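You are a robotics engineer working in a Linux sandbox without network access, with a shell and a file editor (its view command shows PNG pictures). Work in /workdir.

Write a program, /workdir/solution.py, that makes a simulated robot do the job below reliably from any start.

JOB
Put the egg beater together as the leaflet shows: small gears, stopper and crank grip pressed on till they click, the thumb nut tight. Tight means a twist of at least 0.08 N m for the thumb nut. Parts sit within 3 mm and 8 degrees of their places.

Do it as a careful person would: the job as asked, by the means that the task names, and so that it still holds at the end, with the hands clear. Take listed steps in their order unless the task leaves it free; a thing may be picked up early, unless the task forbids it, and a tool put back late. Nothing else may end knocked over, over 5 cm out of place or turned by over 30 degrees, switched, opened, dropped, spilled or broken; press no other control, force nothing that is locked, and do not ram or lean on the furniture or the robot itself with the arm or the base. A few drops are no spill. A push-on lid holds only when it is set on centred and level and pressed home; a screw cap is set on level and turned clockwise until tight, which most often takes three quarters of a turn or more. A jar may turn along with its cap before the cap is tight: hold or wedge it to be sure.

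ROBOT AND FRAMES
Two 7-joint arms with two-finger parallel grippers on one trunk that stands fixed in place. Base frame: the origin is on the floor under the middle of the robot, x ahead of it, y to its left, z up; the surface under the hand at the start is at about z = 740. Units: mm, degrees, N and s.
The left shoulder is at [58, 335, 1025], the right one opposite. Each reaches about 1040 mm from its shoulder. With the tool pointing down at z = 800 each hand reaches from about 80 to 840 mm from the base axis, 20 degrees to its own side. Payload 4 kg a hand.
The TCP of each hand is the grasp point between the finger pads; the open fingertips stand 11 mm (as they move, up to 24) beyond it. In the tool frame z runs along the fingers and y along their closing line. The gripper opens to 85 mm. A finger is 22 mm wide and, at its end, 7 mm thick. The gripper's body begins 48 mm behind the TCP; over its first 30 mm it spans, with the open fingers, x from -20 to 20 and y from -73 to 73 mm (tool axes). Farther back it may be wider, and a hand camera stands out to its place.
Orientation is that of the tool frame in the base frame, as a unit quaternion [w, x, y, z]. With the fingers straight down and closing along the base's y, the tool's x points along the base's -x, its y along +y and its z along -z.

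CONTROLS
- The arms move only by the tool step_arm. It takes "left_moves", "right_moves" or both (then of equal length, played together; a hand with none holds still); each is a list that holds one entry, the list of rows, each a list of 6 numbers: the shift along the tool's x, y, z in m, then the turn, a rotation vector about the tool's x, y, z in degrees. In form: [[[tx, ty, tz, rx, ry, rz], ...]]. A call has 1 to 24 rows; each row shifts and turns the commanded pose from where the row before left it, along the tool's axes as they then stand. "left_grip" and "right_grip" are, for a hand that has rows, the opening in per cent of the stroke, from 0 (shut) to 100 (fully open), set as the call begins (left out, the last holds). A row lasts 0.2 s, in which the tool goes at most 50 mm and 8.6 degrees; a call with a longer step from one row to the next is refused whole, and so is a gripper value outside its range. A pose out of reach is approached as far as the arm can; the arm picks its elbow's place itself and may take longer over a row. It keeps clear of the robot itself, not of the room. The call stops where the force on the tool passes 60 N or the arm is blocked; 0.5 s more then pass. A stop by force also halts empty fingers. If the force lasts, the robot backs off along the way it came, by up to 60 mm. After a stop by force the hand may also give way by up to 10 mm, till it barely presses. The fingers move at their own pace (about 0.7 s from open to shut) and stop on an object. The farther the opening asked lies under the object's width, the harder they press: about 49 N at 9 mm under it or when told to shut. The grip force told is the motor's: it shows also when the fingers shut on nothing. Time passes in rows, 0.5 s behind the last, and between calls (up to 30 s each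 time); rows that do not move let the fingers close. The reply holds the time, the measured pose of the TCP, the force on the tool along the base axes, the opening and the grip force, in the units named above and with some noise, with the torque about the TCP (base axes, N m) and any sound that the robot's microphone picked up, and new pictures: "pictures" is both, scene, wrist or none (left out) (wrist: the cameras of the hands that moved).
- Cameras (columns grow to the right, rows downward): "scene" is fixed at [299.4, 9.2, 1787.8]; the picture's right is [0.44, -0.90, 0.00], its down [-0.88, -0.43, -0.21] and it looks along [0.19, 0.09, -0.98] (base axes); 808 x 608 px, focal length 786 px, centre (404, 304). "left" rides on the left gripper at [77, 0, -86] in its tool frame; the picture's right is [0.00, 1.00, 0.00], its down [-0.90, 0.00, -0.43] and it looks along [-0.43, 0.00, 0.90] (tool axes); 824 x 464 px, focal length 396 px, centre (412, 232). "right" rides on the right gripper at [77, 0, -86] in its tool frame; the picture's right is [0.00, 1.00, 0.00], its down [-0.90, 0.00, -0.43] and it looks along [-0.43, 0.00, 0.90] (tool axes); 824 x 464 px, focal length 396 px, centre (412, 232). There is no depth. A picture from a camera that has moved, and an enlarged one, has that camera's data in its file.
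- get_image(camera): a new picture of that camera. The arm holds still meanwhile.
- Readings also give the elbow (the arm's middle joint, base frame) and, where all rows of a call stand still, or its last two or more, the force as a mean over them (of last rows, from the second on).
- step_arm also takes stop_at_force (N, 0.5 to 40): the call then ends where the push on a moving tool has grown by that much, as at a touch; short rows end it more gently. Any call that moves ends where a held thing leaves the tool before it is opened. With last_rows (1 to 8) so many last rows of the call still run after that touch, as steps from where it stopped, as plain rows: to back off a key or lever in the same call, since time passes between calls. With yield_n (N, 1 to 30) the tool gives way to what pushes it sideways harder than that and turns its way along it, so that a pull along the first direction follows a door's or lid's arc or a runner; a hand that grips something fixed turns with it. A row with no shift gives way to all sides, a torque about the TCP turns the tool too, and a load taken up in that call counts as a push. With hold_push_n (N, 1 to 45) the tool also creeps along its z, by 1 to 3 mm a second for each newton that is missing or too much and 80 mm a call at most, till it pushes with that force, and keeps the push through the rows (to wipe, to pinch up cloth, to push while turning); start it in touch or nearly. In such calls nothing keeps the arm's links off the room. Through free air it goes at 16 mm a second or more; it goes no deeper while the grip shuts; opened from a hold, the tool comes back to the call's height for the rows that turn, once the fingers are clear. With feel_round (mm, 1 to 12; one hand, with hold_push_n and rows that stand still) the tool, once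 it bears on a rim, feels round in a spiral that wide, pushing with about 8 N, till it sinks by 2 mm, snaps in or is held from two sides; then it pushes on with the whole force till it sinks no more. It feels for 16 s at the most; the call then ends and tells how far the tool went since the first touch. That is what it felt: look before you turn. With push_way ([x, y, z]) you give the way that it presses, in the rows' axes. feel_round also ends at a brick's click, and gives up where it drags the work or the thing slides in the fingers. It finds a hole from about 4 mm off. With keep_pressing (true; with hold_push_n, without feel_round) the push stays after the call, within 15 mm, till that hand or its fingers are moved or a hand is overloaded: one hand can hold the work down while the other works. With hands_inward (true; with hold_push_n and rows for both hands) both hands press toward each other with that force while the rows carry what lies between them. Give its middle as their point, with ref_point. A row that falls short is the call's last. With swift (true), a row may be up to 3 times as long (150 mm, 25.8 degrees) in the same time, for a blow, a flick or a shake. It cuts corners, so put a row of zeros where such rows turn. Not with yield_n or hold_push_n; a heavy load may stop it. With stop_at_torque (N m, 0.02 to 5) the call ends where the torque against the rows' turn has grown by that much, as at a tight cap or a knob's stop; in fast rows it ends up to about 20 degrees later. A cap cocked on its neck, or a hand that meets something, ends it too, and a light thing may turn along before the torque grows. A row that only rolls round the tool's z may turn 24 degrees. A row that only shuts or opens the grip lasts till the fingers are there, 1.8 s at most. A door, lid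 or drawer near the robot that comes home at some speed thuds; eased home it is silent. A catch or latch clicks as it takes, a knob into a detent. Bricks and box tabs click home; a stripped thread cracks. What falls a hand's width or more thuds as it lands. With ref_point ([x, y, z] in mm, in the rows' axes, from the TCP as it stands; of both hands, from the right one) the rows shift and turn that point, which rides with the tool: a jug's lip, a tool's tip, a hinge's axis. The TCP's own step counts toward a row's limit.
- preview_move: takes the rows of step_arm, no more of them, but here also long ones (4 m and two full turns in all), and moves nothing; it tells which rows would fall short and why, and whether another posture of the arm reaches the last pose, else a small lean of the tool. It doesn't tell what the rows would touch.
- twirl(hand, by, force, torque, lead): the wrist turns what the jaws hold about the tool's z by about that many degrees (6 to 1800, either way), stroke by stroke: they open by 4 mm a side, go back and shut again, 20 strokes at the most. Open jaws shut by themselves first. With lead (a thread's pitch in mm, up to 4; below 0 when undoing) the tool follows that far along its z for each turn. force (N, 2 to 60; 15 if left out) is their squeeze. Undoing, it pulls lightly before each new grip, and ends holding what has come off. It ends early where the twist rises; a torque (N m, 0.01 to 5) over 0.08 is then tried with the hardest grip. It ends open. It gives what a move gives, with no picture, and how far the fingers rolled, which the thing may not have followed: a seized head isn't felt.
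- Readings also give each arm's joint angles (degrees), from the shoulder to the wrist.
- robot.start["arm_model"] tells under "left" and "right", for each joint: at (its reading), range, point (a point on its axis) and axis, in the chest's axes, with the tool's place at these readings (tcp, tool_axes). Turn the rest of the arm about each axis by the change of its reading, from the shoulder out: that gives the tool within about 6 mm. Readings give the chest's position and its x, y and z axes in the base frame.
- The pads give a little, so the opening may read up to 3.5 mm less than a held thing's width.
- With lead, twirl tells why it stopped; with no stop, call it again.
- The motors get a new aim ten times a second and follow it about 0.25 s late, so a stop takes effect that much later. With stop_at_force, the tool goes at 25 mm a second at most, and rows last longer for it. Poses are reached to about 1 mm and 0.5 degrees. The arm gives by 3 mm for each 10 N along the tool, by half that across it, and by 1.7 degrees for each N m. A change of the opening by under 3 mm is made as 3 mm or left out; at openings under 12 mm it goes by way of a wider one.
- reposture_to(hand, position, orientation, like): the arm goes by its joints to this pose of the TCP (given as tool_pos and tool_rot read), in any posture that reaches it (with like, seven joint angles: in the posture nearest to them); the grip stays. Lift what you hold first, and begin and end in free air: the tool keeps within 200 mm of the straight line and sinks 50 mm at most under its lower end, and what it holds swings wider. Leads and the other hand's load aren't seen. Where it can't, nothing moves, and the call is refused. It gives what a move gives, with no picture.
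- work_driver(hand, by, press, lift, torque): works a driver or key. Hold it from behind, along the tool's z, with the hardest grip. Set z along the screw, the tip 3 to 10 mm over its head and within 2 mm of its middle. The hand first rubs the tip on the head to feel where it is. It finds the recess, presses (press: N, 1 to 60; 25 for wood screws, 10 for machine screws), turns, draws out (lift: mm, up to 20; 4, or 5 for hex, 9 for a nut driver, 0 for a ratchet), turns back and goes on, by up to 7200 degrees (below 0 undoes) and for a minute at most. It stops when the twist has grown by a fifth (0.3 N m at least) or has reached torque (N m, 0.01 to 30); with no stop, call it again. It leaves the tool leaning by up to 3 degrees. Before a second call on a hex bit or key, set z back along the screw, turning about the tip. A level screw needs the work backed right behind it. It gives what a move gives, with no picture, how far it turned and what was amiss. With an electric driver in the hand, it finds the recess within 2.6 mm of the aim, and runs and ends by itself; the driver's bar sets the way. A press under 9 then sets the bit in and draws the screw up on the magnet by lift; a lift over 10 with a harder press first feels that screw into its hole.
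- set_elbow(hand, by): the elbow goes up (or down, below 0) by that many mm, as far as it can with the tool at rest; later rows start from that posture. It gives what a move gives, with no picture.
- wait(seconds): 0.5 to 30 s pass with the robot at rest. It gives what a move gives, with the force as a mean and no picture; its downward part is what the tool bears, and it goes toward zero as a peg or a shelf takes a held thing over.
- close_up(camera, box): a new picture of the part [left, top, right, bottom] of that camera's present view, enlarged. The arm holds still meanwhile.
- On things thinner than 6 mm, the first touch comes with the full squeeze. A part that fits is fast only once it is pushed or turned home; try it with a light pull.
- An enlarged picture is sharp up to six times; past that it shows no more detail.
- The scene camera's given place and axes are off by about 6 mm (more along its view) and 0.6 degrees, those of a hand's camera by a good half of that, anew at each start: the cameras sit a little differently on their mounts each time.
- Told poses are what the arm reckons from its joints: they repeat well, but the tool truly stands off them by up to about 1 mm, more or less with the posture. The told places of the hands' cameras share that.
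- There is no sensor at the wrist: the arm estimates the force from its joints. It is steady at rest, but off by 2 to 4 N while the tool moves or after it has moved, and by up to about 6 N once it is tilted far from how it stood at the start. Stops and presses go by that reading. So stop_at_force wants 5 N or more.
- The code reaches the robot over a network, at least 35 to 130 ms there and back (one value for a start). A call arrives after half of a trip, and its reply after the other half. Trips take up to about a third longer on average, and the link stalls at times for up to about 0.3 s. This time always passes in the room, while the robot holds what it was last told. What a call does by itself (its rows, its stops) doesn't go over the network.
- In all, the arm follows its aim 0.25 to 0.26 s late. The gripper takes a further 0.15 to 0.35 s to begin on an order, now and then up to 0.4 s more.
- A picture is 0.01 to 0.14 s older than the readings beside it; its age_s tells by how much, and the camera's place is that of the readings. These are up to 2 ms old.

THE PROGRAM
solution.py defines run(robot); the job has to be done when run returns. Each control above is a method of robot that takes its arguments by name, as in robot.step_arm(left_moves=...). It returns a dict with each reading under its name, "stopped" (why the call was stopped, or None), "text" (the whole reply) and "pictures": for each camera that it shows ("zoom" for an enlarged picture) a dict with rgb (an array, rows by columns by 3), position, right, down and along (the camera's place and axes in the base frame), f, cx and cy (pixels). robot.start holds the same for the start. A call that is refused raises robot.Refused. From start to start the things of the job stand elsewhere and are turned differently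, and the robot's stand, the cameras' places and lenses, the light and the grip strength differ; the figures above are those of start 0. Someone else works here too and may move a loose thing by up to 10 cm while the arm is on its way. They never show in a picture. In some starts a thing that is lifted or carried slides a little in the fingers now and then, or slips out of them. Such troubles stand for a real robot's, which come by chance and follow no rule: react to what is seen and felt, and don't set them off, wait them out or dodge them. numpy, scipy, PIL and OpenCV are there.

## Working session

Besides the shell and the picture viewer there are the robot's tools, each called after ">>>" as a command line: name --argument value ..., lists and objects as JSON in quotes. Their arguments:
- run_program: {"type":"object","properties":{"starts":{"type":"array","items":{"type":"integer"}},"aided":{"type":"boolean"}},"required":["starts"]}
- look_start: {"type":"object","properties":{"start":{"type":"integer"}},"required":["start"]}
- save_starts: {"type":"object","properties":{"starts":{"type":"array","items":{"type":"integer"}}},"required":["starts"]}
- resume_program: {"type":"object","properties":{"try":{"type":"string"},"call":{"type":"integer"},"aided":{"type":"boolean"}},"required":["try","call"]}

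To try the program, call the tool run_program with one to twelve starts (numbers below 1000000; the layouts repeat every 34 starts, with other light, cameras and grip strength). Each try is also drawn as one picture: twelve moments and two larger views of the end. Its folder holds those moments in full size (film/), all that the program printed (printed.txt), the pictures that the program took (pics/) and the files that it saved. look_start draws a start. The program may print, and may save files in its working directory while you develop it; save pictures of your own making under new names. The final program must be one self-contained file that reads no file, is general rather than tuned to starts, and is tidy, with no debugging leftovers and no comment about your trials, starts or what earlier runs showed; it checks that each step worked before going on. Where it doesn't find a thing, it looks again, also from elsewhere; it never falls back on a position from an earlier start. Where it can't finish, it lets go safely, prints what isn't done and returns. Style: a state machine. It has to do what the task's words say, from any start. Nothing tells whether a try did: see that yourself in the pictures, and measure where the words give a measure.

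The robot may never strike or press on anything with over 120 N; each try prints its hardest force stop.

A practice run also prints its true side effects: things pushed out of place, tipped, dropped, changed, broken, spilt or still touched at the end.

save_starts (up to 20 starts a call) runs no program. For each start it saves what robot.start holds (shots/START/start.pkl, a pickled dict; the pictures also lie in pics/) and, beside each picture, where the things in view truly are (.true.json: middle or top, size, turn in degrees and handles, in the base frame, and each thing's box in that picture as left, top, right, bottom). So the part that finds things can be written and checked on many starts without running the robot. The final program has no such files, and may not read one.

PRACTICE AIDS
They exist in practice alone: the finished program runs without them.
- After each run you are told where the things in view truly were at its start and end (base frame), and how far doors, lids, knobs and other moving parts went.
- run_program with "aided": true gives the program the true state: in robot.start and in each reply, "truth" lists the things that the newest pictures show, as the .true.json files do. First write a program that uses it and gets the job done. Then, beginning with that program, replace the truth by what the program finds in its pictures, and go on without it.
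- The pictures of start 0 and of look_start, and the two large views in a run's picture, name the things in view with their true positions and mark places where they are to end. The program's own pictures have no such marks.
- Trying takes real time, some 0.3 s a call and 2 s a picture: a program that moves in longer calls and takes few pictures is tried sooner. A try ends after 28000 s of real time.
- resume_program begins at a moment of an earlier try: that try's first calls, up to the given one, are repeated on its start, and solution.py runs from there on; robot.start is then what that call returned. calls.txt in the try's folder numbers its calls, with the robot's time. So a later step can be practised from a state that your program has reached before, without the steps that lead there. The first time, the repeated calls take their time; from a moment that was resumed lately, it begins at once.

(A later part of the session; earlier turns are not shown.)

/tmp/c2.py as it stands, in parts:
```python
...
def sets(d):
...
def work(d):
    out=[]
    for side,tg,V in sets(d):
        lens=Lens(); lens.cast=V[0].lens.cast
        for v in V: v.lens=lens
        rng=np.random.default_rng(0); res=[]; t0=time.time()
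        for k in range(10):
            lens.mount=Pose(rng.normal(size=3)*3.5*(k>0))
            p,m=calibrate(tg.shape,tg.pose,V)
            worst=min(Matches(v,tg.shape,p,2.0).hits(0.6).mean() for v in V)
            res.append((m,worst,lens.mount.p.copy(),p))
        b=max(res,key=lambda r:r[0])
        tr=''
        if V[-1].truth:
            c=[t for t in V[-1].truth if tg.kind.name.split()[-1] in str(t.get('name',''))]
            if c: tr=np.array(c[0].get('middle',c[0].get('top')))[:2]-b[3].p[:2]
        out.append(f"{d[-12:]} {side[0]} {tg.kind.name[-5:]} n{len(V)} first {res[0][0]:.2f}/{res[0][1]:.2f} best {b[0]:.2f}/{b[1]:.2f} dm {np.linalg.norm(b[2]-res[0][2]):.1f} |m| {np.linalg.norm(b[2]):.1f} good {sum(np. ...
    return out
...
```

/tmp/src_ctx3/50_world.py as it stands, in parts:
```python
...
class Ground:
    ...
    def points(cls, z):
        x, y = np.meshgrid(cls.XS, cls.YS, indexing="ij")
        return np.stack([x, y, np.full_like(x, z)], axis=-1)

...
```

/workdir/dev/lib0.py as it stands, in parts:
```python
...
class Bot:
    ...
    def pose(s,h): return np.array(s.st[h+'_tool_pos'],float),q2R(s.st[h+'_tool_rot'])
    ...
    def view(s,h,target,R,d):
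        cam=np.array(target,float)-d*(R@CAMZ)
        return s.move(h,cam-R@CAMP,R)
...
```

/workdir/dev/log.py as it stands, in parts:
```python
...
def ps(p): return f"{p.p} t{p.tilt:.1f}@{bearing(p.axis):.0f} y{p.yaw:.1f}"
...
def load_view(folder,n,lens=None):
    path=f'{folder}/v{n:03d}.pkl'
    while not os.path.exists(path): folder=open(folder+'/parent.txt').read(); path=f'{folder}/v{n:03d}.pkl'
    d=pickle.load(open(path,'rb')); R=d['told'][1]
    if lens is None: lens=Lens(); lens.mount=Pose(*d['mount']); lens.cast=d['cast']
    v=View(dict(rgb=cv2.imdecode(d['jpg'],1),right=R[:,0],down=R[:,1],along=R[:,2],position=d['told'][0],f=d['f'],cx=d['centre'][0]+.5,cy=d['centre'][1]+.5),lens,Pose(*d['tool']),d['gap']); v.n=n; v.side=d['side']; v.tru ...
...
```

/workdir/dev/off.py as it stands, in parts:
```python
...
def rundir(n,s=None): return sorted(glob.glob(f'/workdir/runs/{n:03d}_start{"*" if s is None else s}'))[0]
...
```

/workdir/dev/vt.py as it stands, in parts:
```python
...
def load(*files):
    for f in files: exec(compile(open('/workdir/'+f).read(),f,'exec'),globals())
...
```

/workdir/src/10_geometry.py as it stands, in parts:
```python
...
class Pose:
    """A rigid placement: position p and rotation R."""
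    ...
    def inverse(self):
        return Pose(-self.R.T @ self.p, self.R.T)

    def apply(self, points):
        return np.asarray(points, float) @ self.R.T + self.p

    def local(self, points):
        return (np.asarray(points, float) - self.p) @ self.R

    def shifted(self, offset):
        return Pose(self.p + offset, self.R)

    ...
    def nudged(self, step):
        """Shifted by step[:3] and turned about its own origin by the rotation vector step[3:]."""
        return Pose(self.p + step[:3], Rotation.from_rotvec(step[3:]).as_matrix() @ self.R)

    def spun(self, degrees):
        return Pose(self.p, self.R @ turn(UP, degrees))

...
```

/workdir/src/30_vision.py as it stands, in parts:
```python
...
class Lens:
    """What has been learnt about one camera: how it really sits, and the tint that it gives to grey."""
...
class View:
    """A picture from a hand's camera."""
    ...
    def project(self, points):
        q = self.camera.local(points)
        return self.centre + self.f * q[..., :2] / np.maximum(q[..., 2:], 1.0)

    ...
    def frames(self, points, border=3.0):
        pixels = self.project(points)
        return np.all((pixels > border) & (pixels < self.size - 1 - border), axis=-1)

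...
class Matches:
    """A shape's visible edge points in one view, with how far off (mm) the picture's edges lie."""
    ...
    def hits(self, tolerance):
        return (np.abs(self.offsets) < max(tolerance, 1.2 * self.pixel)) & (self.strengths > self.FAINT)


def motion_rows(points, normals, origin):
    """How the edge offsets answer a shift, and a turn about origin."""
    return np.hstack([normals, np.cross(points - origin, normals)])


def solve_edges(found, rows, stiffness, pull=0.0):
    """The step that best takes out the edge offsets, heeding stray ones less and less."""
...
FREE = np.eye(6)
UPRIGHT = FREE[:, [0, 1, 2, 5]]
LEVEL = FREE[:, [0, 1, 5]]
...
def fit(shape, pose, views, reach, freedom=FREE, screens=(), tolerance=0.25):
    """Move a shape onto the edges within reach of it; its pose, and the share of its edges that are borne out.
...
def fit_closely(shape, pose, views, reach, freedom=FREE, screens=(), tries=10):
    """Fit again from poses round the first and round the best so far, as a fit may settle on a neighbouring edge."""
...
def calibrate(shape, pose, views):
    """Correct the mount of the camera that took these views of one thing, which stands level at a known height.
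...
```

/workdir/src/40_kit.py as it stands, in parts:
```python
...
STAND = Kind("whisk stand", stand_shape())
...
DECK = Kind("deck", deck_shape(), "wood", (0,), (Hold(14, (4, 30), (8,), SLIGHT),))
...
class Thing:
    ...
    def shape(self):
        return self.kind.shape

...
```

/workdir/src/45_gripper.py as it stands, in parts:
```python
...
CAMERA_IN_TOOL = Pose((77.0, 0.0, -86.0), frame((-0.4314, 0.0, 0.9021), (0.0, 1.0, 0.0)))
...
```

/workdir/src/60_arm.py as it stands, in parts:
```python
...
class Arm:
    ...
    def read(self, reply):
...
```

```bash
cd /workdir; python3 - <<'E'
import pickle,glob
d=pickle.load(open(sorted(glob.glob('runs/043_start102/v*.pkl'))[12],'rb')); print(d['truth'][:2])
E
sed -i "s/c\[0\].get('middle',c\[0\].get('top'))/next(v for k,v in c[0].items() if 'middle' in k or 'centre' in k or 'center' in k)/; s/Pool(8)/Pool(2)/" /tmp/c2.py; OMP_NUM_THREADS=1 timeout 560 python3 /tmp/c2.py 2>&1 | tail -95
```

```text
[{'name': 'beater tub', 'centre': [529.0, -38.0, 788.0], 'size': [170.0, 110.0, 80.0], 'yaw': -92.0, 'tilt': 0, 'foot_top_z': [748.0, 828.0]}, {'name': 'gear deck', 'centre': [594.0, 241.0, 774.0], 'size': [174.0, 120.0, 53.0], 'yaw': -143.0, 'tilt': 0, 'foot_top_z': [748.0, 800.0]}]
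s/029_start1 r stand n7 first 0.92/0.85 best 0.92/0.85 dm 0.0 |m| 7.5 good 10 t0.3 [2.1  0.65]
s/029_start1 l deck n7 first 0.89/0.83 best 0.89/0.83 dm 0.0 |m| 1.8 good 10 t0.5 [-0.78  0.45]
/029_start15 r stand n7 first 0.93/0.88 best 0.93/0.88 dm 0.0 |m| 2.7 good 10 t0.3 [-0.01 -1.23]
/029_start15 l deck n7 first 0.89/0.69 best 0.89/0.69 dm 0.0 |m| 4.4 good 10 t0.5 [0.44 0.01]
/029_start18 r stand n7 first 0.90/0.69 best 0.90/0.69 dm 0.0 |m| 8.7 good 10 t0.3 [0.19 2.31]
/029_start18 l deck n7 first 0.89/0.80 best 0.89/0.80 dm 0.0 |m| 3.4 good 10 t0.5 [-0.76  0.79]
s/029_start2 r stand n7 first 0.93/0.89 best 0.93/0.89 dm 0.0 |m| 6.5 good 10 t0.3 [-0.22  0.07]
s/029_start2 l deck n7 first 0.90/0.83 best 0.91/0.83 dm 0.0 |m| 2.5 good 10 t0.5 [-0.23 -0.28]
/029_start25 r stand n7 first 0.92/0.88 best 0.92/0.88 dm 0.0 |m| 3.7 good 10 t0.3 [ 0.91 -1.22]
/029_start25 l deck n7 first 0.91/0.83 best 0.91/0.83 dm 0.0 |m| 4.1 good 10 t0.5 [1.11 0.38]
/029_start28 r stand n7 first 0.93/0.88 best 0.93/0.88 dm 0.0 |m| 2.4 good 10 t0.3 [1.11 0.47]
/029_start28 l deck n7 first 0.84/0.74 best 0.84/0.74 dm 0.0 |m| 5.3 good 10 t0.5 [-0.52  0.85]
/029_start30 r stand n7 first 0.92/0.85 best 0.92/0.85 dm 0.0 |m| 9.5 good 10 t0.3 [ 0.01 -1.83]
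/029_start30 l deck n7 first 0.91/0.85 best 0.91/0.85 dm 0.0 |m| 6.6 good 10 t0.6 [ 0.82 -0.45]
/029_start45 r stand n7 first 0.93/0.52 best 0.93/0.52 dm 0.0 |m| 5.6 good 10 t0.3 [ 0.74 -0.2 ]
/029_start45 l deck n7 first 0.92/0.85 best 0.92/0.85 dm 0.0 |m| 7.2 good 10 t0.5 [-0.22 -0.71]
s/029_start6 r stand n7 first 0.91/0.85 best 0.91/0.85 dm 0.0 |m| 5.3 good 10 t0.3 [0.8 0.4]
s/029_start6 l deck n7 first 0.88/0.78 best 0.88/0.78 dm 0.0 |m| 2.5 good 10 t0.5 [0.4  1.36]
s/029_start7 r stand n7 first 0.92/0.85 best 0.92/0.85 dm 0.0 |m| 4.9 good 10 t0.3 [ 0.5  -0.59]
s/029_start7 l deck n7 first 0.84/0.68 best 0.84/0.68 dm 0.0 |m| 10.3 good 10 t0.5 [ 0.38 -0.29]
033_start100 r stand n7 first 0.92/0.79 best 0.92/0.79 dm 0.0 |m| 6.7 good 10 t0.3 [0.65 0.51]
033_start100 l deck n7 first 0.82/0.72 best 0.82/0.72 dm 0.0 |m| 3.6 good 10 t0.6 [0.09 0.75]
033_start101 r stand n7 first 0.91/0.87 best 0.91/0.87 dm 0.0 |m| 2.6 good 10 t0.3 [-1.18 -0.91]
033_start101 l deck n7 first 0.85/0.70 best 0.85/0.70 dm 0.0 |m| 3.4 good 10 t0.5 [-0.24 -1.43]
/033_start71 r stand n7 first 0.92/0.89 best 0.92/0.89 dm 0.0 |m| 8.5 good 10 t0.3 [-1.01  0.25]
/033_start71 l deck n7 first 0.87/0.77 best 0.87/0.77 dm 0.0 |m| 4.5 good 10 t0.5 [-0.58  0.04]
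/033_start72 r stand n7 first 0.92/0.85 best 0.92/0.85 dm 0.0 |m| 1.7 good 10 t0.3 [0.84 0.04]
/033_start72 l deck n7 first 0.83/0.80 best 0.83/0.80 dm 0.0 |m| 4.3 good 10 t0.6 [-0.56 -0.05]
/033_start76 r stand n7 first 0.93/0.88 best 0.93/0.88 dm 0.0 |m| 10.2 good 10 t0.3 [ 1.22 -0.25]
/033_start76 l deck n7 first 0.87/0.76 best 0.87/0.76 dm 0.0 |m| 7.4 good 10 t0.6 [0.77 0.11]
/033_start78 r stand n7 first 0.93/0.86 best 0.93/0.86 dm 0.0 |m| 4.2 good 10 t0.3 [-0.34  0.25]
/033_start78 l deck n7 first 0.90/0.84 best 0.90/0.84 dm 0.0 |m| 3.5 good 10 t0.6 [ 0.09 -0.55]
/033_start79 r stand n7 first 0.92/0.87 best 0.92/0.87 dm 0.0 |m| 8.1 good 10 t0.3 [-0.18 -0.38]
/033_start79 l deck n7 first 0.92/0.85 best 0.92/0.85 dm 0.0 |m| 4.0 good 10 t0.6 [-1.04 -1.15]
/033_start89 r stand n7 first 0.92/0.86 best 0.92/0.86 dm 0.0 |m| 7.0 good 10 t0.3 [ 0.73 -0.06]
/033_start89 l deck n7 first 0.88/0.78 best 0.88/0.78 dm 0.0 |m| 7.6 good 10 t0.6 [1.04 0.73]
/033_start91 r stand n7 first 0.93/0.86 best 0.93/0.86 dm 0.0 |m| 3.2 good 10 t0.4 [-0.45  0.98]
/033_start91 l deck n7 first 0.84/0.78 best 0.84/0.78 dm 0.0 |m| 6.4 good 10 t0.6 [-0.73 -0.81]
/033_start97 r stand n7 first 0.91/0.48 best 0.91/0.48 dm 0.0 |m| 4.7 good 10 t0.4 [-1.35 -0.73]
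/033_start97 l deck n7 first 0.90/0.88 best 0.90/0.88 dm 0.0 |m| 0.8 good 10 t0.6 [-0.71 -1.07]
043_start102 r stand n7 first 0.93/0.86 best 0.93/0.86 dm 0.0 |m| 6.4 good 9 t0.3 [1.51 1.62]
043_start102 l deck n7 first 0.91/0.83 best 0.91/0.83 dm 0.0 |m| 2.3 good 10 t0.6 [-0.16  0.88]
043_start107 r stand n7 first 0.94/0.90 best 0.94/0.90 dm 0.0 |m| 5.2 good 10 t0.3 [-0.48 -0.22]
043_start107 l deck n7 first 0.79/0.67 best 0.79/0.67 dm 0.0 |m| 6.6 good 10 t0.6 [-0.31 -0.69]
043_start113 r stand n7 first 0.78/0.39 best 0.78/0.39 dm 0.0 |m| 2.7 good 10 t0.4 [-0.65 -0.07]
043_start113 l deck n7 first 0.90/0.47 best 0.90/0.47 dm 0.0 |m| 4.8 good 10 t0.6 [-1.02  0.13]
043_start118 r stand n7 first 0.93/0.86 best 0.93/0.86 dm 0.0 |m| 4.7 good 10 t0.4 [-0.35  1.69]
043_start118 l deck n7 first 0.91/0.85 best 0.91/0.85 dm 0.0 |m| 5.6 good 10 t0.6 [ 0.12 -0.26]
043_start119 r stand n7 first 0.84/0.41 best 0.84/0.41 dm 0.0 |m| 2.3 good 10 t0.3 [-0.68 -1.59]
043_start119 l deck n7 first 0.90/0.81 best 0.90/0.81 dm 0.0 |m| 2.4 good 10 t0.6 [ 0.59 -1.03]
043_start127 r stand n7 first 0.92/0.84 best 0.92/0.84 dm 0.0 |m| 4.4 good 10 t0.4 [0.64 1.08]
043_start127 l deck n7 first 0.90/0.85 best 0.90/0.85 dm 0.0 |m| 3.2 good 10 t0.6 [0.3 1.7]
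043_start128 r stand n7 first 0.92/0.89 best 0.92/0.89 dm 0.0 |m| 5.0 good 10 t0.3 [-0.83 -1.  ]
043_start128 l deck n7 first 0.85/0.67 best 0.85/0.67 dm 0.0 |m| 4.6 good 10 t0.6 [ 0.38 -0.76]
043_start130 r stand n7 first 0.93/0.87 best 0.93/0.87 dm 0.0 |m| 9.6 good 10 t0.4 [1.63 0.72]
043_start130 l deck n7 first 0.89/0.71 best 0.89/0.71 dm 0.0 |m| 5.9 good 10 t0.6 [-0.14  1.56]
043_start132 r stand n7 first 0.92/0.88 best 0.92/0.88 dm 0.0 |m| 7.5 good 10 t0.3 [0.64 0.24]
043_start132 l deck n7 first 0.90/0.69 best 0.90/0.69 dm 0.0 |m| 5.7 good 10 t0.6 [-0.55  0.09]
043_start133 r stand n7 first 0.93/0.85 best 0.93/0.85 dm 0.0 |m| 5.2 good 10 t0.3 [0.04 1.06]
043_start133 l deck n7 first 0.90/0.83 best 0.90/0.83 dm 0.0 |m| 3.8 good 10 t0.6 [-0.32  0.88]
045_start239 r stand n7 first 0.93/0.88 best 0.93/0.88 dm 0.0 |m| 3.2 good 10 t0.3 [-1.28  0.94]
045_start239 l deck n7 first 0.86/0.81 best 0.86/0.81 dm 0.0 |m| 5.4 good 10 t0.6 [-1.17 -0.47]
045_start252 r stand n7 first 0.91/0.79 best 0.91/0.80 dm 0.0 |m| 6.5 good 10 t0.4 [ 0.47 -0.73]
045_start252 l deck n7 first 0.90/0.48 best 0.90/0.48 dm 0.0 |m| 6.1 good 10 t0.6 [0.29 0.37]
045_start253 r stand n7 first 0.90/0.45 best 0.92/0.56 dm 0.3 |m| 7.0 good 10 t0.4 [ 0.59 -1.54]
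045_start253 l deck n7 first 0.90/0.84 best 0.90/0.84 dm 0.0 |m| 10.3 good 10 t0.6 [1.76 0.67]
045_start256 r stand n7 first 0.93/0.75 best 0.93/0.75 dm 0.0 |m| 2.7 good 10 t0.3 [ 0.88 -0.9 ]
045_start256 l deck n7 first 0.88/0.65 best 0.88/0.65 dm 0.0 |m| 4.3 good 10 t0.6 [1.13 0.52]
045_start257 r stand n7 first 0.91/0.86 best 0.91/0.86 dm 0.0 |m| 2.1 good 10 t0.4 [ 1.58 -0.82]
045_start257 l deck n7 first 0.62/0.50 best 0.62/0.50 dm 0.0 |m| 3.8 good 10 t0.6 [1.22 1.37]
045_start257 l stand n7 first 0.94/0.87 best 0.94/0.87 dm 0.0 |m| 4.8 good 10 t0.3 [ 1.02 -0.14]
045_start258 r stand n7 first 0.92/0.87 best 0.92/0.87 dm 0.0 |m| 3.1 good 10 t0.3 [ 0.77 -1.09]
045_start258 l deck n7 first 0.92/0.88 best 0.92/0.88 dm 0.0 |m| 3.8 good 10 t0.6 [-0.03 -0.05]
045_start259 r stand n7 first 0.92/0.87 best 0.92/0.87 dm 0.0 |m| 3.7 good 10 t0.3 [1.78 0.01]
045_start259 l deck n7 first 0.86/0.69 best 0.86/0.69 dm 0.0 |m| 6.9 good 10 t0.6 [0.27 0.14]
045_start260 r stand n7 first 0.93/0.86 best 0.93/0.86 dm 0.0 |m| 3.0 good 10 t0.3 [0.16 0.8 ]
045_start260 l deck n7 first 0.89/0.74 best 0.89/0.74 dm 0.0 |m| 4.9 good 10 t0.5 [-0.81 -0.06]
045_start261 r stand n7 first 0.92/0.87 best 0.92/0.87 dm 0.0 |m| 4.0 good 10 t0.3 [ 0.11 -1.38]
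045_start261 l deck n7 first 0.90/0.83 best 0.90/0.83 dm 0.0 |m| 2.0 good 10 t0.5 [ 0.65 -0.89]
045_start262 r stand n7 first 0.91/0.77 best 0.91/0.77 dm 0.0 |m| 5.6 good 10 t0.3 [0.08 0.54]
045_start262 l deck n7 first 0.90/0.87 best 0.90/0.87 dm 0.0 |m| 2.6 good 10 t0.5 [0.41 1.51]
055_start358 r stand n7 first 0.92/0.88 best 0.92/0.88 dm 0.0 |m| 5.5 good 10 t0.3 
055_start358 l deck n7 first 0.88/0.69 best 0.88/0.69 dm 0.0 |m| 5.1 good 10 t0.6 
055_start388 r stand n7 first 0.92/0.83 best 0.92/0.83 dm 0.0 |m| 3.6 good 10 t0.3 
055_start388 l deck n7 first 0.88/0.81 best 0.88/0.81 dm 0.0 |m| 4.6 good 10 t0.5 
055_start400 r stand n7 first 0.71/0.22 best 0.71/0.22 dm 0.0 |m| 3.6 good 10 t0.4 
055_start400 l deck n7 first 0.89/0.68 best 0.89/0.68 dm 0.0 |m| 6.5 good 10 t0.6 
```

```bash
cd /workdir; cat > /tmp/c3.py <<'E'
exec(open('/tmp/c2.py').read().split('def work')[0])
for r,s in ((55,400),(43,113),(43,119),(45,253),(45,257)):
    d=rundir(r,s)
    for side,tg,V in sets(d):
        lens=Lens(); lens.cast=V[0].lens.cast
        for v in V: v.lens=lens
        p,m=calibrate(tg.shape,tg.pose,V)
        if m>0.905: continue
        print(d,side,tg.kind.name,ps(p),round(m,2),lens.mount.p)
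        for v in V:
            q,mm=fit_closely(tg.shape,p,[v],6.0,UPRIGHT)
            js=glob.glob(d+'/pics/*.json'); 
            age=[json.load(open(f)) for f in js]; age=[j.get('age_s') for j in age if np.linalg.norm(np.array(j['position'])-v.told.p)<0.2]
            print('   ',v.n,q.p-p.p,round(q.yaw-p.yaw,2),round(mm,2),'cam',v.told.p,age)
E
sed -i '1a import json' /tmp/c3.py; OMP_NUM_THREADS=1 python3 /tmp/c3.py
```

```text
/workdir/runs/055_start400 right whisk stand [ 674.27 -369.38  748.  ] t0.0@0 y93.7 0.71 [-1.17 -2.67  2.12]
    9 [ 0.06 -0.83  0.23] -0.06 0.89 cam [ 672.6 -373.5 1083. ] [0.037]
    10 [ 1.25 -1.56  1.87] 0.09 0.91 cam [ 611.4 -373.4 1013.7] [0.023]
    11 [-0.13  0.1  -0.05] 0.0 0.95 cam [ 674.1 -263.2  972.3] [0.034]
    12 [ 0.26  1.13 -2.55] 0.16 0.83 cam [ 672.2 -373.  1043.1] [0.046]
    13 [-0.22  1.43 -2.43] 0.59 0.95 cam [ 564.1 -372.1  972.4] [0.033]
    14 [ 0.13  0.37 -0.33] 0.05 0.94 cam [ 671.6 -504.4 1008.1] [0.034]
    15 [-0.08  0.26  0.4 ] 0.06 0.97 cam [ 725.9 -372.3  974.3] [0.023]
/workdir/runs/055_start400 left deck [642.26 139.44 759.  ] t0.0@0 y20.8 0.89 [-0.48 -5.19  3.87]
    16 [ 0.12 -0.14  0.17] -0.0 0.93 cam [ 640.2  139.4 1076. ] [0.044]
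    17 [ 0.69 -0.15  0.45] -0.02 0.91 cam [519.  140.6 983.2] [0.032]
    18 [-0.27 -0.19 -0.06] -0.02 0.86 cam [639.7 249.9 966.2] [0.05]
    19 [-0.14  0.06  0.11] -0.03 0.9 cam [ 639.6  140.2 1035.3] [0.049]
    20 [-0.38  0.18  0.31] -0.05 0.93 cam [529.3 139.2 965.9] [0.036]
    21 [0.16 0.13 0.23] 0.1 0.87 cam [ 639.2   10.9 1001.1] [0.037]
    22 [-0.42 -0.   -0.15] 0.01 0.91 cam [690.9 140.4 969.9] [0.026]
/workdir/runs/043_start113 right whisk stand [ 709.65 -323.93  748.  ] t0.0@0 y91.1 0.78 [-1.27 -1.25  2.06]
    9 [-0.16  0.29  0.14] 0.11 0.9 cam [ 707.3 -326.6 1082.8] [0.101]
    10 [ 0.5   2.42 -0.18] 0.12 0.97 cam [ 589.  -325.2  989.6] [0.11]
    11 [0.79 0.45 0.27] 0.21 0.93 cam [ 708.4 -216.5  973.7] [0.106]
    12 [-0.1  -0.41 -0.59] -0.03 0.85 cam [ 708.9 -326.3 1041.7] [0.096]
    13 [ 0.18  0.02 -0.27] 0.05 0.96 cam [ 598.8 -325.9  973.1] [0.1]
    14 [-1.12  0.3  -1.3 ] 0.18 0.95 cam [ 708.6 -454.7 1007.2] [0.12]
    15 [-0.07 -0.13  0.02] -0.09 0.9 cam [ 759.3 -326.   975.9] [0.087]
/workdir/runs/043_start113 left deck [700.02  88.87 759.  ] t0.0@0 y93.8 0.9 [-0.06 -2.72  3.96]
    16 [-0.05  0.    0.1 ] -0.01 0.94 cam [ 699.8   91.  1073.7] [0.115]
    17 [1.21 0.02 0.18] -0.02 0.89 cam [577.6  90.5 983.2] [0.109]
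    18 [-0.19 -0.    0.41] 0.03 0.94 cam [697.2 199.7 966.3] [0.088]
    19 [-0.16  0.38 -0.35] -0.0 0.89 cam [ 697.9   88.8 1036. ] [0.088]
    20 [-0.02  0.03 -0.15] -0.06 0.9 cam [588.2  90.  965.8] [0.097]
    21 [-0.12  0.14  0.35] 0.13 0.94 cam [ 697.8  -41.4 1000.8] [0.11]
    22 [-0.24 -0.5  -0.23] -0.03 0.91 cam [748.8  89.8 968.2] [0.094]
/workdir/runs/043_start119 right whisk stand [ 593.68 -225.41  748.  ] t0.0@0 y89.6 0.84 [ 1.93  0.28 -1.21]
    9 [ 0.05 -0.05 -0.02] 0.02 0.93 cam [ 591.6 -223.2 1082.3] [0.051]
    10 [-0.19  0.36 -0.39] 0.08 0.91 cam [ 530.4 -223.4 1013.4] [0.05]
    11 [ 0.2  -0.11 -0.65] -0.0 0.94 cam [ 592.8 -112.7  972.5] [0.05]
    12 [-0.13  0.08  0.38] -0.05 0.87 cam [ 592.7 -223.9 1042.7] [0.035]
    13 [ 0.24 -0.06 -0.01] -0.04 0.97 cam [ 483.4 -222.6  973. ] [0.02]
    14 [-0.61 -1.01 -0.91] -0.07 0.95 cam [ 591.9 -352.  1007.9] [0.042]
    15 [ 0.07 -0.8  -0.56] -0.03 0.94 cam [ 644.1 -223.7  975.3] [0.031]
/workdir/runs/043_start119 left deck [551.41 265.03 759.  ] t0.0@0 y-70.6 0.9 [0.78 0.13 2.23]
    16 [0.05 0.04 0.41] 0.01 0.94 cam [ 549.4  268.7 1073.6] [0.031]
    17 [0.36 0.01 0.16] 0.0 0.86 cam [ 549.2  268.8 1015.1] [0.03]
    18 [ 0.1  -0.24  0.06] -0.03 0.93 cam [550.2 379.4 965.8] [0.045]
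    19 [-0.23  0.    0.35] 0.02 0.87 cam [ 548.6  268.5 1034.5] [0.024]
    20 [-0.07  0.02 -0.02] 0.01 0.91 cam [440.3 269.3 965.9] [0.039]
    21 [-0.21  0.4   0.19] 0.03 0.89 cam [ 549.7  138.7 1000.5] [0.047]
    22 [-0.12 -0.2  -0.26] -0.02 0.89 cam [601.3 270.9 968.3] [0.05]
/workdir/runs/045_start253 right whisk stand [ 662.36 -184.53  748.  ] t0.0@0 y89.6 0.9 [ 4.45  1.86 -5.43]
    9 [0.08 0.6  1.04] 0.02 0.96 cam [ 662.3 -176.6 1083.3] [0.045]
    10 [-0.78  0.05 -0.58] 0.03 0.95 cam [ 542.2 -177.4  989.9] [0.035]
    11 [0.38 0.21 0.24] 0.04 0.93 cam [662.5 -67.9 972.8] [0.043]
    12 [ 0.04 -0.11  0.19] -0.01 0.86 cam [ 663.2 -178.3 1042.7] [0.034]
    13 [ 0.15 -0.11 -0.03] -0.04 0.96 cam [ 552.6 -176.9  972.5] [0.027]
    14 [-0.35 -0.61  0.07] 0.1 0.93 cam [ 661.5 -308.  1007.4] [0.046]
    15 [0.23 0.07 0.25] -0.04 0.91 cam [ 714.1 -176.9  975.6] [0.027]
/workdir/runs/045_start253 left deck [629.24 346.33 759.  ] t0.0@0 y-77.8 0.9 [ 2.71  2.39 -9.7 ]
    16 [ 0.01  0.01 -0.02] -0.01 0.94 cam [ 631.1  348.4 1073.4] [0.037]
    17 [ 0.21 -0.19  0.12] 0.01 0.84 cam [ 569.8  350.6 1005.4] [0.028]
    18 [-0.04 -0.2  -0.04] 0.05 0.92 cam [631.  457.7 965.8] [0.025]
    19 [-0.15  0.42  0.21] 0.01 0.9 cam [ 630.9  350.3 1033.8] [0.046]
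    20 [ 0.11 -0.1  -0.07] 0.03 0.94 cam [521.7 349.2 964.9] [0.029]
    21 [-0.06  0.19  0.24] -0.04 0.89 cam [630.5 219.9 999.7] [0.051]
    22 [-0.04 -0.17 -0.01] -0.03 0.88 cam [682.1 350.5 966.7] [0.045]
/workdir/runs/045_start257 left deck [641.78 316.63 759.  ] t0.0@0 y-6.1 0.62 [-0.77  0.94  3.59]
    16 [0.33 0.22 0.19] -0.01 0.74 cam [ 642.2  318.6 1074.4] [0.099]
    17 [0.01 0.46 0.24] 0.09 0.66 cam [ 579.3  320.3 1006.8] [0.102]
    18 [0.38 0.89 0.71] -0.23 0.56 cam [641.3 427.9 966.7] [0.087]
    19 [-0.2  -0.13 -0.85] -0.08 0.67 cam [ 641.3  317.7 1036.5] [0.09]
    20 [-0.16 -0.64  1.37] 0.31 0.61 cam [531.1 318.  966. ] [0.109]
    21 [-0.41 -0.56  0.83] -0.26 0.65 cam [ 640.4  188.9 1000.1] [0.11]
    22 [-0.47 -0.91  2.09] 0.47 0.64 cam [692.4 318.3 968.8] [0.109]
```

```bash
cd /workdir; cat > /tmp/c4.py <<'E'
exec(open('/tmp/c2.py').read().split('def work')[0])
def cal2(shape,pose,views,spring,free=LEVEL,start=16.0):
    lens=views[0].lens; n=free.shape[1]
    stiffness=np.diag(list((0.01,0.01,0.01,1,1,1)@free**2)+[0.05,0.05,0.05,spring,spring,spring])
    for reach in np.geomspace(start,0.7,24):
        found=[Matches(view,shape,pose,reach) for view in views]
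        rows=[np.hstack([motion_rows(m.points,m.normals,pose.p)@free,-motion_rows(view.told.local(m.points),m.normals@view.told.R,lens.mount.p)]) for view,m in zip(views,found)]
        pull=np.concatenate([np.zeros(n+3),spring*Rotation.from_matrix(lens.mount.R).as_rotvec()])
        step=solve_edges(found,rows,stiffness,pull)
        pose,lens.mount=pose.nudged(free@step[:n]),lens.mount.nudged(step[n:])
    return pose,[round(Matches(v,shape,pose,2.0).hits(0.6).mean(),2) for v in views]
if __name__=='__main__':
  d=rundir(55,400)
  side,tg,V=next(sets(d))
  for spring in (1.2e5,1e4,1e2):
    for free in (LEVEL,FREE):
        lens=Lens(); lens.cast=V[0].lens.cast
        for v in V: v.lens=lens
        p,h=cal2(tg.shape,tg.pose,V,spring,free)
        print(spring,free.shape[1],ps(p),h,lens.mount.p,np.degrees(Rotation.from_matrix(lens.mount.R).as_rotvec()))
  # per view poses without mount
  lens=Lens(); lens.cast=V[0].lens.cast
  for v in V:
    v.lens=lens
    q,m=fit_closely(tg.shape,Pose((671.5,-366,748)).spun(93),[v],10.0,UPRIGHT)
    print(v.n,ps(q),round(m,2),'in cam',v.told.R.T@(q.p-(671.5,-366,748)), v.told.axis, v.told.R[:,0],v.f)
E
OMP_NUM_THREADS=1 python3 /tmp/c4.py; grep -n "#[3-5][0-9] " runs/055_start400/log.txt | head -20
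```

```text
120000.0 3 [ 674.25 -369.29  748.  ] t0.0@0 y93.7 [np.float64(0.72), np.float64(0.24), np.float64(0.94), np.float64(0.62), np.float64(0.23), np.float64(0.96), np.float64(0.96)] [-1.17 -2.67  2.12] [-0.32 -0.2  -0.07]
120000.0 6 [ 674.2  -369.54  749.89] t0.4@166 y93.6 [np.float64(0.78), np.float64(0.5), np.float64(0.91), np.float64(0.63), np.float64(0.3), np.float64(0.91), np.float64(0.63)] [-1.01 -0.31 -1.01] [ 0.05 -0.28 -0.12]
10000.0 3 [ 674.33 -369.28  748.  ] t0.0@0 y93.9 [np.float64(0.92), np.float64(0.27), np.float64(0.94), np.float64(0.61), np.float64(0.23), np.float64(0.96), np.float64(0.96)] [ 0.18 -3.04  2.18] [-0.4  -0.59 -0.36]
10000.0 6 [ 673.35 -368.82  750.43] t0.2@-80 y94.5 [np.float64(0.87), np.float64(0.5), np.float64(0.94), np.float64(0.81), np.float64(0.46), np.float64(0.64), np.float64(0.7)] [ 0.06  0.19 -1.34] [ 0.09 -0.7  -0.88]
100.0 3 [ 674.29 -369.21  748.  ] t0.0@0 y94.4 [np.float64(0.89), np.float64(0.28), np.float64(0.95), np.float64(0.58), np.float64(0.22), np.float64(0.96), np.float64(0.94)] [ 0.1  -2.94  2.07] [-0.38 -0.61 -0.87]
100.0 6 [ 673.8  -368.86  750.46] t0.4@-166 y96.5 [np.float64(0.88), np.float64(0.61), np.float64(0.92), np.float64(0.83), np.float64(0.44), np.float64(0.81), np.float64(0.66)] [-1.22  0.92 -1.82] [ 0.27 -0.39 -2.93]
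9 [ 673.17 -372.35  750.37] t0.0@0 y93.6 0.89 in cam [ 6.35 -1.68 -2.37] [ 0. -0. -1.] [-0. -1.  0.] 395.7
10 [ 673.52 -372.91  751.6 ] t0.0@0 y93.7 0.89 in cam [ 6.91 -2.88 -2.94] [ 0.26 -0.   -0.97] [ 0. -1.  0.] 395.7
11 [ 675.04 -370.35  750.58] t0.0@0 y93.8 0.96 in cam [ 5.45  2.91 -0.1 ] [-0.   -0.5  -0.87] [ 0.89 -0.39  0.22] 395.7
12 [ 676.47 -369.5   747.61] t0.0@0 y93.8 0.85 in cam [4.95 3.52 0.44] [ 0.01 -0.   -1.  ] [1.   0.   0.01] 395.7
13 [ 675.05 -366.91  748.33] t0.0@0 y94.1 0.95 in cam [0.64 3.3  1.49] [ 0.5  -0.   -0.87] [0.39 0.89 0.22] 395.7
14 [ 672.09 -369.27  748.76] t0.0@0 y93.8 0.93 in cam [ 0.56 -2.47 -2.28] [ 0.01  0.5  -0.87] [-0.89 -0.39 -0.23] 395.7
15 [ 672.48 -369.91  751.06] t0.0@0 y93.7 0.95 in cam [ 3.35 -2.04 -3.2 ] [-0.26 -0.   -0.96] [-0.47 -0.87  0.13] 395.7
10:   #47 preview short
```

```bash
cd /workdir; cat > /tmp/c5.py <<'E'
exec(open('/workdir/dev/off.py').read())
d=rundir(55,400)
T=Pose((590,-134.6,833)).spun(-87)
for n in (54,55,56,57,58,59,63,64,65,66,67,68,72,73,74,75):
    v=load_view(d,n); lens=Lens(); lens.cast=v.lens.cast; v.lens=lens
    q,m=fit_closely(DECK.shape,T.shifted((4,-1,2)),[v],10.0,UPRIGHT)
    print(v.n,v.side,q.p-T.p,round(q.yaw-T.yaw,2),round(m,2),'in cam',v.told.R.T@(q.p-T.p),'axis',v.told.axis,'right',v.told.R[:,0],'tool',v.tool.axis)
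print()
T=Pose((671.5,-366,748)).spun(93)
for n in range(1,49):
    v=load_view(d,n); lens=Lens(); lens.cast=v.lens.cast; v.lens=lens
    if v.f>400: continue
    for K,T in ((STAND,Pose((671.5,-366,748)).spun(93)),(DECK,Pose((641,139,759)).spun(21))):
        if v.frames(T.p[None])[0] and (n<9 or n>22):
            q,m=fit_closely(K.shape,T,[v],10.0,UPRIGHT)
            if m>.7: print(v.n,v.side,K.name,q.p-T.p,round(q.yaw-T.yaw,2),round(m,2),'in cam',v.told.R.T@(q.p-T.p),'axis',v.told.axis,'right',v.told.R[:,0])
E
OMP_NUM_THREADS=1 python3 /tmp/c5.py
```

```text
54 right [ 3.49 -4.3   3.02] 0.63 0.85 in cam [ 4.3  -2.6  -3.81] axis [-0.26 -0.   -0.97] right [-0.01 -1.    0.01] tool [ 0.18 -0.01 -0.98]
55 right [3.35 1.05 4.52] 0.56 0.84 in cam [-3.02  4.35 -2.19] axis [ 0.43  0.25 -0.87] right [-0.78  0.58 -0.22] tool [ 0.2  -0.11 -0.97]
56 right [ 3.01 -0.18  4.89] 0.44 0.95 in cam [-3.5   4.23 -1.66] axis [ 0.61  0.35 -0.71] right [-0.69  0.67 -0.27] tool [ 0.39  0.04 -0.92]
57 right [5.55 4.96 7.32] 1.02 0.98 in cam [ 3.95  9.01 -3.47] axis [ 0.62 -0.35 -0.7 ] right [ 0.23  0.94 -0.27] tool [ 0.23 -0.32 -0.92]
58 right [6.72 1.49 6.75] 0.85 0.86 in cam [ 1.49  9.18 -2.53] axis [ 0.5  -0.   -0.87] right [ 0.  1. -0.] tool [ 0.07  0.   -1.  ]
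59 right [ 3.45 -0.83  5.05] 0.84 0.83 in cam [-3.45  1.79 -4.79] axis [ 0.    0.5  -0.87] right [-1. -0. -0.] tool [-0.    0.07 -1.  ]
63 right [ 2.65 -2.63  3.84] 1.02 0.91 in cam [-0.33 -1.54 -5.12] axis [-0.25  0.43 -0.87] right [-0.58 -0.78 -0.22] tool [ 0.11  0.19 -0.97]
64 right [ 6.13 -1.34  4.94] 1.03 0.92 in cam [ 7.1   0.48 -3.61] axis [ 0.   -0.5  -0.87] right [ 0.89 -0.39  0.22] tool [ 0.19 -0.11 -0.97]
65 right [5.25 0.07 6.18] 0.71 0.94 in cam [ 3.13  7.46 -0.6 ] axis [ 0.71 -0.   -0.7 ] right [0.27 0.93 0.27] tool [ 0.36  0.16 -0.92]
66 right [4.26 0.27 6.27] 1.15 0.96 in cam [ 6.   -0.65 -4.6 ] axis [ 0.01 -0.71 -0.71] right [ 0.63 -0.55  0.55] tool [ 0.34 -0.44 -0.83]
67 right [ 6.03 -1.58  5.21] 1.09 0.86 in cam [ 7.14  0.88 -3.76] axis [-0.   -0.5  -0.87] right [ 0.9  -0.39  0.22] tool [ 0.19 -0.12 -0.98]
68 right [6.69 0.52 5.63] 0.72 0.85 in cam [ 4.36  7.45 -1.52] axis [ 0.5   0.   -0.87] right [0.39 0.89 0.23] tool [ 0.12  0.19 -0.97]
72 right [ 8.4  -1.83  5.63] 0.56 0.93 in cam [ 9.19  4.14 -2.  ] axis [ 0.25 -0.43 -0.87] right [0.97 0.11 0.22] tool [ 0.22 -0.   -0.97]
73 right [ 6.7  -0.3   4.13] 0.58 0.84 in cam [-0.13  7.84 -0.71] axis [ 0.44  0.25 -0.86] right [-0.11  0.97  0.22] tool [ 0.01  0.22 -0.97]
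74 right [5.47 0.65 4.74] 0.48 0.95 in cam [0.67 7.22 0.48] axis [ 0.7  -0.01 -0.71] right [ 0.01  1.   -0.  ] tool [ 0.33 -0.   -0.94]
75 right [ 0.67  1.9  -1.36] 0.9 0.9 in cam [0.51 0.26 2.36] axis [ 0.35  0.61 -0.7 ] right [-0.67  0.7   0.27] tool [ 0.04  0.39 -0.92]

1 left deck [-2.3   0.83  4.85] -0.02 0.92 in cam [-0.83  2.28 -4.86] axis [ 0. -0. -1.] right [-0. -1.  0.]
2 left whisk stand [-0.97  0.43  3.2 ] 0.32 0.94 in cam [-0.43  0.96 -3.2 ] axis [ 0.  0. -1.] right [-0. -1. -0.]
2 left deck [-3.45  0.1   5.17] 0.05 0.91 in cam [-0.1   3.44 -5.18] axis [ 0.  0. -1.] right [-0. -1. -0.]
3 left deck [-3.68  0.98  6.85] -0.02 0.85 in cam [-0.98  3.66 -6.86] axis [ 0. -0. -1.] right [-0. -1.  0.]
4 left deck [-2.02  1.22  5.24] -0.01 0.9 in cam [-1.21  2.01 -5.24] axis [ 0.  0. -1.] right [-0. -1. -0.]
5 left whisk stand [-0.92 -0.76  2.55] 0.37 0.94 in cam [ 0.74  0.94 -2.55] axis [-0.01  0.   -1.  ] right [ 0.   -1.   -0.01]
5 left deck [-2.8  -0.17  4.49] 0.03 0.94 in cam [ 0.15  2.82 -4.48] axis [-0.01  0.   -1.  ] right [ 0.   -1.   -0.01]
6 right whisk stand [6.13 4.66 1.49] 0.82 0.9 in cam [-4.64 -6.14 -1.5 ] axis [ 0. -0. -1.] right [ 0. -1.  0.]
7 right whisk stand [ 1.1  -6.49 -0.25] 0.71 0.91 in cam [ 6.48 -1.14  0.25] axis [ 0.  0. -1.] right [-0.01 -1.   -0.  ]
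8 right whisk stand [ 3.68 -5.55  4.45] 0.65 0.94 in cam [ 5.54 -3.66 -4.48] axis [-0.  0. -1.] right [ 0. -1. -0.]
8 right deck [-0.58 -6.84 -1.5 ] 0.71 0.98 in cam [6.85 0.59 1.48] axis [-0.  0. -1.] right [ 0. -1. -0.]
37 left whisk stand [-0.98  1.25  4.34] 0.41 0.9 in cam [-1.26  0.98 -4.34] axis [ 0.  0. -1.] right [ 0. -1. -0.]
37 left deck [-3.55  0.49  5.6 ] 0.06 0.89 in cam [-0.51  3.55 -5.6 ] axis [ 0.  0. -1.] right [ 0. -1. -0.]
38 left deck [-2.14  0.62  4.33] -0.01 0.93 in cam [-0.63  2.14 -4.33] axis [ 0. -0. -1.] right [ 0. -1.  0.]
39 left whisk stand [-1.61  0.61  3.6 ] 0.33 0.81 in cam [-0.6   0.63 -3.89] axis [ 0.26 -0.   -0.97] right [-0.01 -1.    0.  ]
39 left deck [-3.8  -0.46  3.46] 0.22 0.91 in cam [ 0.48  2.77 -4.32] axis [ 0.26 -0.   -0.97] right [-0.01 -1.    0.  ]
40 right whisk stand [ 4.04 -3.27  3.9 ] 0.67 0.9 in cam [ 3.26 -4.04 -3.91] axis [-0.  0. -1.] right [-0. -1. -0.]
40 right deck [ 0.43 -4.4   1.34] 0.7 0.85 in cam [ 4.4  -0.43 -1.35] axis [-0.  0. -1.] right [-0. -1. -0.]
41 right whisk stand [ 1.43 -6.48  1.32] 0.6 0.93 in cam [ 6.48 -1.43 -1.3 ] axis [ 0. -0. -1.] right [ 0. -1.  0.]
42 right whisk stand [ 5.83 -5.88  4.27] 0.51 0.85 in cam [ 5.85 -5.86 -4.27] axis [ 0.  0. -1.] right [-0. -1. -0.]
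42 right deck [-0.84 -4.68 -4.47] 0.54 0.97 in cam [4.69 0.83 4.47] axis [ 0.  0. -1.] right [-0. -1. -0.]
44 left deck [-1.52  1.62  5.03] -0.06 0.87 in cam [-1.62  1.52 -5.03] axis [ 0.  0. -1.] right [-0. -1. -0.]
45 left deck [-2.34  0.79  4.37] 0.01 0.91 in cam [-0.78  2.32 -4.38] axis [ 0. -0. -1.] right [ 0. -1.  0.]
47 right whisk stand [ 1.84 -6.   -0.56] 0.73 0.9 in cam [ 5.99 -1.85  0.59] axis [-0. -0. -1.] right [-0. -1.  0.]
48 right whisk stand [ 3.76 -6.42  4.85] 0.51 0.94 in cam [ 6.41 -3.76 -4.86] axis [ 0.  0. -1.] right [ 0. -1. -0.]
```

```bash
cd /workdir; sed -n 1,75p src/30_vision.py; cat > /tmp/c6.py <<'E'
exec(open('/workdir/dev/off.py').read())
d=rundir(55,400)
S=Pose((671.5,-366,748)).spun(93); D0=Pose((641,139,759)).spun(21); D1=Pose((590,-134.6,833)).spun(-87)
data=[]
for ns,K,T in (((6,7,8,9,10,11,12,13,14,15,40,41,42,47,48),STAND,S),((8,40,42),DECK,D0),((54,55,56,57,58,59,63,64,65,66,67,68),DECK,D1)):
    for n in ns:
        v=load_view(d,n); lens=Lens(); lens.cast=v.lens.cast; v.lens=lens
        q,m=fit_closely(K.shape,T.shifted((4,-2,3)),[v],10.0,UPRIGHT)
        q,m=fit(K.shape,q,[v],1.5,FREE)
        M=Matches(v,K.shape,q,1.0); h=M.hits(0.5)
        P=q.local(M.points[h]); uv=v.project(M.points[h])
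        data.append((n,v,T.apply(P),uv))
def res(x,mask,sub):
    x=x*mask; out=[]
    for n,v,P,uv in sub:
        cam=v.told@Pose(x[:3],Rotation.from_rotvec(x[3:6],degrees=True).as_matrix())
        q=cam.local(P+x[8:11]); a=q[:,:2]/q[:,2:]
        a=a*(1+x[6]+x[7]*(a**2).sum(1,keepdims=True))
        out.append((a*v.f+v.centre-uv)*q[:,2:]/v.f)
    return out
for name,mask in (('mount',[1]*6+[0]*5),('+f',[1]*7+[0]*4),('+k',[1]*8+[0]*3),('mount+shift',[1]*6+[0,0,1,1,1])):
    mask=np.array(mask,float)
    r=least_squares(lambda x:np.concatenate([o.ravel() for o in res(x,mask,data)]+[x*1e-3]),np.zeros(11))
    o=res(r.x,mask,data)
    print(name,np.round(r.x,3).tolist(),'rms',np.sqrt(np.mean(np.concatenate(o)**2)).round(2))
    print('   ',[(n,round(float(np.sqrt((a**2).mean())),1)) for (n,*_),a in zip(data,o)])
E
OMP_NUM_THREADS=1 python3 /tmp/c6.py
```

```text
# ---------------------------------------------------------------------------
# Pictures, and fitting shapes to the edges in them
# ---------------------------------------------------------------------------

DIRECTIONS = 8
EDGE_UNIT, UNSEEN = 120.0, -128
GREY_AND_TINTS = np.vstack([np.full(3, 1 / 3), 1.4 * (np.eye(3) - 1 / 3)])


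def disc(radius):
    return cv2.getStructuringElement(cv2.MORPH_ELLIPSE, (2 * radius + 1, 2 * radius + 1))


class Lens:
    """What has been learnt about one camera: how it really sits, and the tint that it gives to grey."""

    def __init__(self):
        self.mount = Pose()
        self.cast = np.zeros(2)


class View:
    """A picture from a hand's camera."""

    def __init__(self, picture, lens, tool, gap):
        self.rgb = np.ascontiguousarray(picture["rgb"])
        axes = np.column_stack([picture["right"], picture["down"], picture["along"]])
        self.told = Pose(picture["position"], Rotation.from_matrix(axes).as_matrix())
        self.f = float(picture["f"])
        self.centre = np.array([picture["cx"], picture["cy"]], float) - 0.5
        self.size = np.array(self.rgb.shape[1::-1])
        self.lens, self.tool, self.gap = lens, tool, gap
        self.levels = []

    @property
    def camera(self):
        return self.told @ self.lens.mount

    def project(self, points):
        q = self.camera.local(points)
        return self.centre + self.f * q[..., :2] / np.maximum(q[..., 2:], 1.0)

    def rays(self, pixels):
        flat = (np.asarray(pixels, float) - self.centre) / self.f
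        return unit(np.concatenate([flat, np.ones_like(flat[..., :1])], axis=-1) @ self.camera.R.T)

    def on_level(self, pixels, z):
        """Where the pixels' rays meet the level plane at height z."""
        rays, eye = self.rays(pixels), self.camera.p
        return eye + rays * (z - eye[2]) / np.minimum(rays[..., 2:], -1e-3)

    def scale(self, point):
        """Pixels per mm at a point."""
        return self.f / np.maximum(self.camera.local(point)[..., 2], 1.0)

    def frames(self, points, border=3.0):
        pixels = self.project(points)
        return np.all((pixels > border) & (pixels < self.size - 1 - border), axis=-1)

    def fingers_hide(self, points):
        """Whether the camera's own fingers are in the way of each point."""
        column, row = np.clip(np.rint(self.project(points)), 0, self.size - 1).astype(int).T
        hidden = self.fingers[row, column]
        if hidden.any():
            hidden[hidden] = behind_fingers(self.tool.local(self.camera.p), self.tool.local(points[hidden]), self.gap)
        return hidden

    def cover(self, point_sets, grow=0):
        """A mask of the picture's pixels that the convex hulls of some sets of points take up."""
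        mask = np.zeros(self.rgb.shape[:2], np.uint8)
        for points in point_sets:
            points = points[self.camera.local(points)[:, 2] > 5.0]
            if len(points) > 2:
mount [0.622, -6.385, 3.651, -1.022, -0.806, 0.29, 0.0, 0.0, 0.0, 0.0, 0.0] rms 3.6
    [(6, 6.1), (7, 2.9), (8, 2.5), (9, 3.2), (10, 4.9), (11, 2.4), (12, 2.1), (13, 1.8), (14, 3.6), (15, 3.9), (40, 2.2), (41, 2.0), (42, 3.7), (47, 3.7), (48, 3.1), (8, 0.4), (40, 1.2), (42, 0.3), (54, 2.8), (55, 5.0), (56, 4.8), (57, 5.1), (58, 5.8), (59, 4.9), (63, 3.4), (64, 2.6), (65, 3.7), (66, 2.8), (67, 2.7), (68, 4.5)]
+f [-1.625, -6.079, 19.614, -1.029, -0.359, 0.275, -0.051, 0.0, 0.0, 0.0, 0.0] rms 3.51
    [(6, 5.5), (7, 3.0), (8, 2.6), (9, 3.1), (10, 4.5), (11, 2.4), (12, 2.2), (13, 3.2), (14, 3.5), (15, 4.2), (40, 2.0), (41, 2.2), (42, 3.6), (47, 3.9), (48, 3.3), (8, 0.9), (40, 1.7), (42, 1.0), (54, 2.6), (55, 4.8), (56, 4.5), (57, 4.6), (58, 5.6), (59, 4.6), (63, 3.2), (64, 2.7), (65, 3.4), (66, 2.5), (67, 2.7), (68, 4.4)]
+k [-0.53, -5.75, 25.01, -0.976, -0.611, 0.272, -0.078, 0.02, 0.0, 0.0, 0.0] rms 3.47
    [(6, 5.8), (7, 2.5), (8, 2.6), (9, 3.0), (10, 4.5), (11, 2.8), (12, 2.3), (13, 3.2), (14, 3.3), (15, 4.3), (40, 2.3), (41, 1.9), (42, 3.4), (47, 4.2), (48, 3.5), (8, 0.7), (40, 1.9), (42, 1.6), (54, 2.5), (55, 4.7), (56, 4.3), (57, 4.6), (58, 5.5), (59, 4.5), (63, 3.2), (64, 2.6), (65, 3.4), (66, 2.6), (67, 2.6), (68, 4.2)]
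mount+shift [-0.201, -2.811, 1.204, -0.096, -0.52, 0.492, -0.0, -0.0, 5.016, -1.801, 1.199] rms 1.52
    [(6, 5.8), (7, 2.1), (8, 0.3), (9, 1.4), (10, 2.0), (11, 1.6), (12, 1.8), (13, 3.5), (14, 2.0), (15, 1.5), (40, 0.6), (41, 1.3), (42, 1.1), (47, 2.2), (48, 1.3), (8, 0.6), (40, 1.7), (42, 0.5), (54, 0.4), (55, 0.6), (56, 1.2), (57, 2.5), (58, 1.4), (59, 0.9), (63, 1.1), (64, 1.4), (65, 0.7), (66, 1.0), (67, 1.2), (68, 0.7)]
```

```bash
cd /workdir; cat > /tmp/c7.py <<'E'
exec(open('/workdir/dev/off.py').read())
import json
from PIL import Image
def picview(path,gap=85.0):
    j=json.load(open(path+'.json')); j['rgb']=np.array(Image.open(path+'.png').convert('RGB'))
    axes=np.column_stack([j['right'],j['down'],j['along']]); cam=Pose(j['position'],Rotation.from_matrix(axes).as_matrix())
    v=View(j,Lens(),cam@CAMERA_IN_TOOL.inverse(),gap); v.n=os.path.basename(path); return v
if __name__=='__main__':
  for r,ns,ps_ in ((rundir(55,388),(35,36,37),('054_start388',('143_right','146_zoom','154_zoom'))),(rundir(55,400),(51,52,53),('054_start400',('160_left','163_zoom','171_zoom')))):
    for n,p in zip(ns,ps_[1]):
        v=load_view(r,n); w=picview(f'/workdir/runs/{ps_[0]}/pics/{p}')
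        print(n,v.tool.p,round(v.tool.yaw,1),'|',p,w.tool.p,round(w.tool.yaw,1))
E
OMP_NUM_THREADS=1 python3 /tmp/c7.py
```

```text
35 [ 574.5 -187.5  915.8] 16.8 | 143_right [ 574.85 -186.57  917.13] 16.9
36 [629.8  82.4 838. ] 33.5 | 146_zoom [632.53  81.12 837.1 ] 33.1
37 [ 576.5 -187.3  881.5] 17.0 | 154_zoom [ 575.57 -188.11  883.97] 17.0
51 [ 590.4 -135.7  916.2] -41.7 | 160_left [ 589.39 -133.52  918.03] -41.7
52 [636.7 131.9 837.7] 66.1 | 163_zoom [639.37 131.07 839.36] 65.8
53 [ 588.4 -133.3  883.7] -41.7 | 171_zoom [ 590.06 -133.43  883.94] -41.3
```

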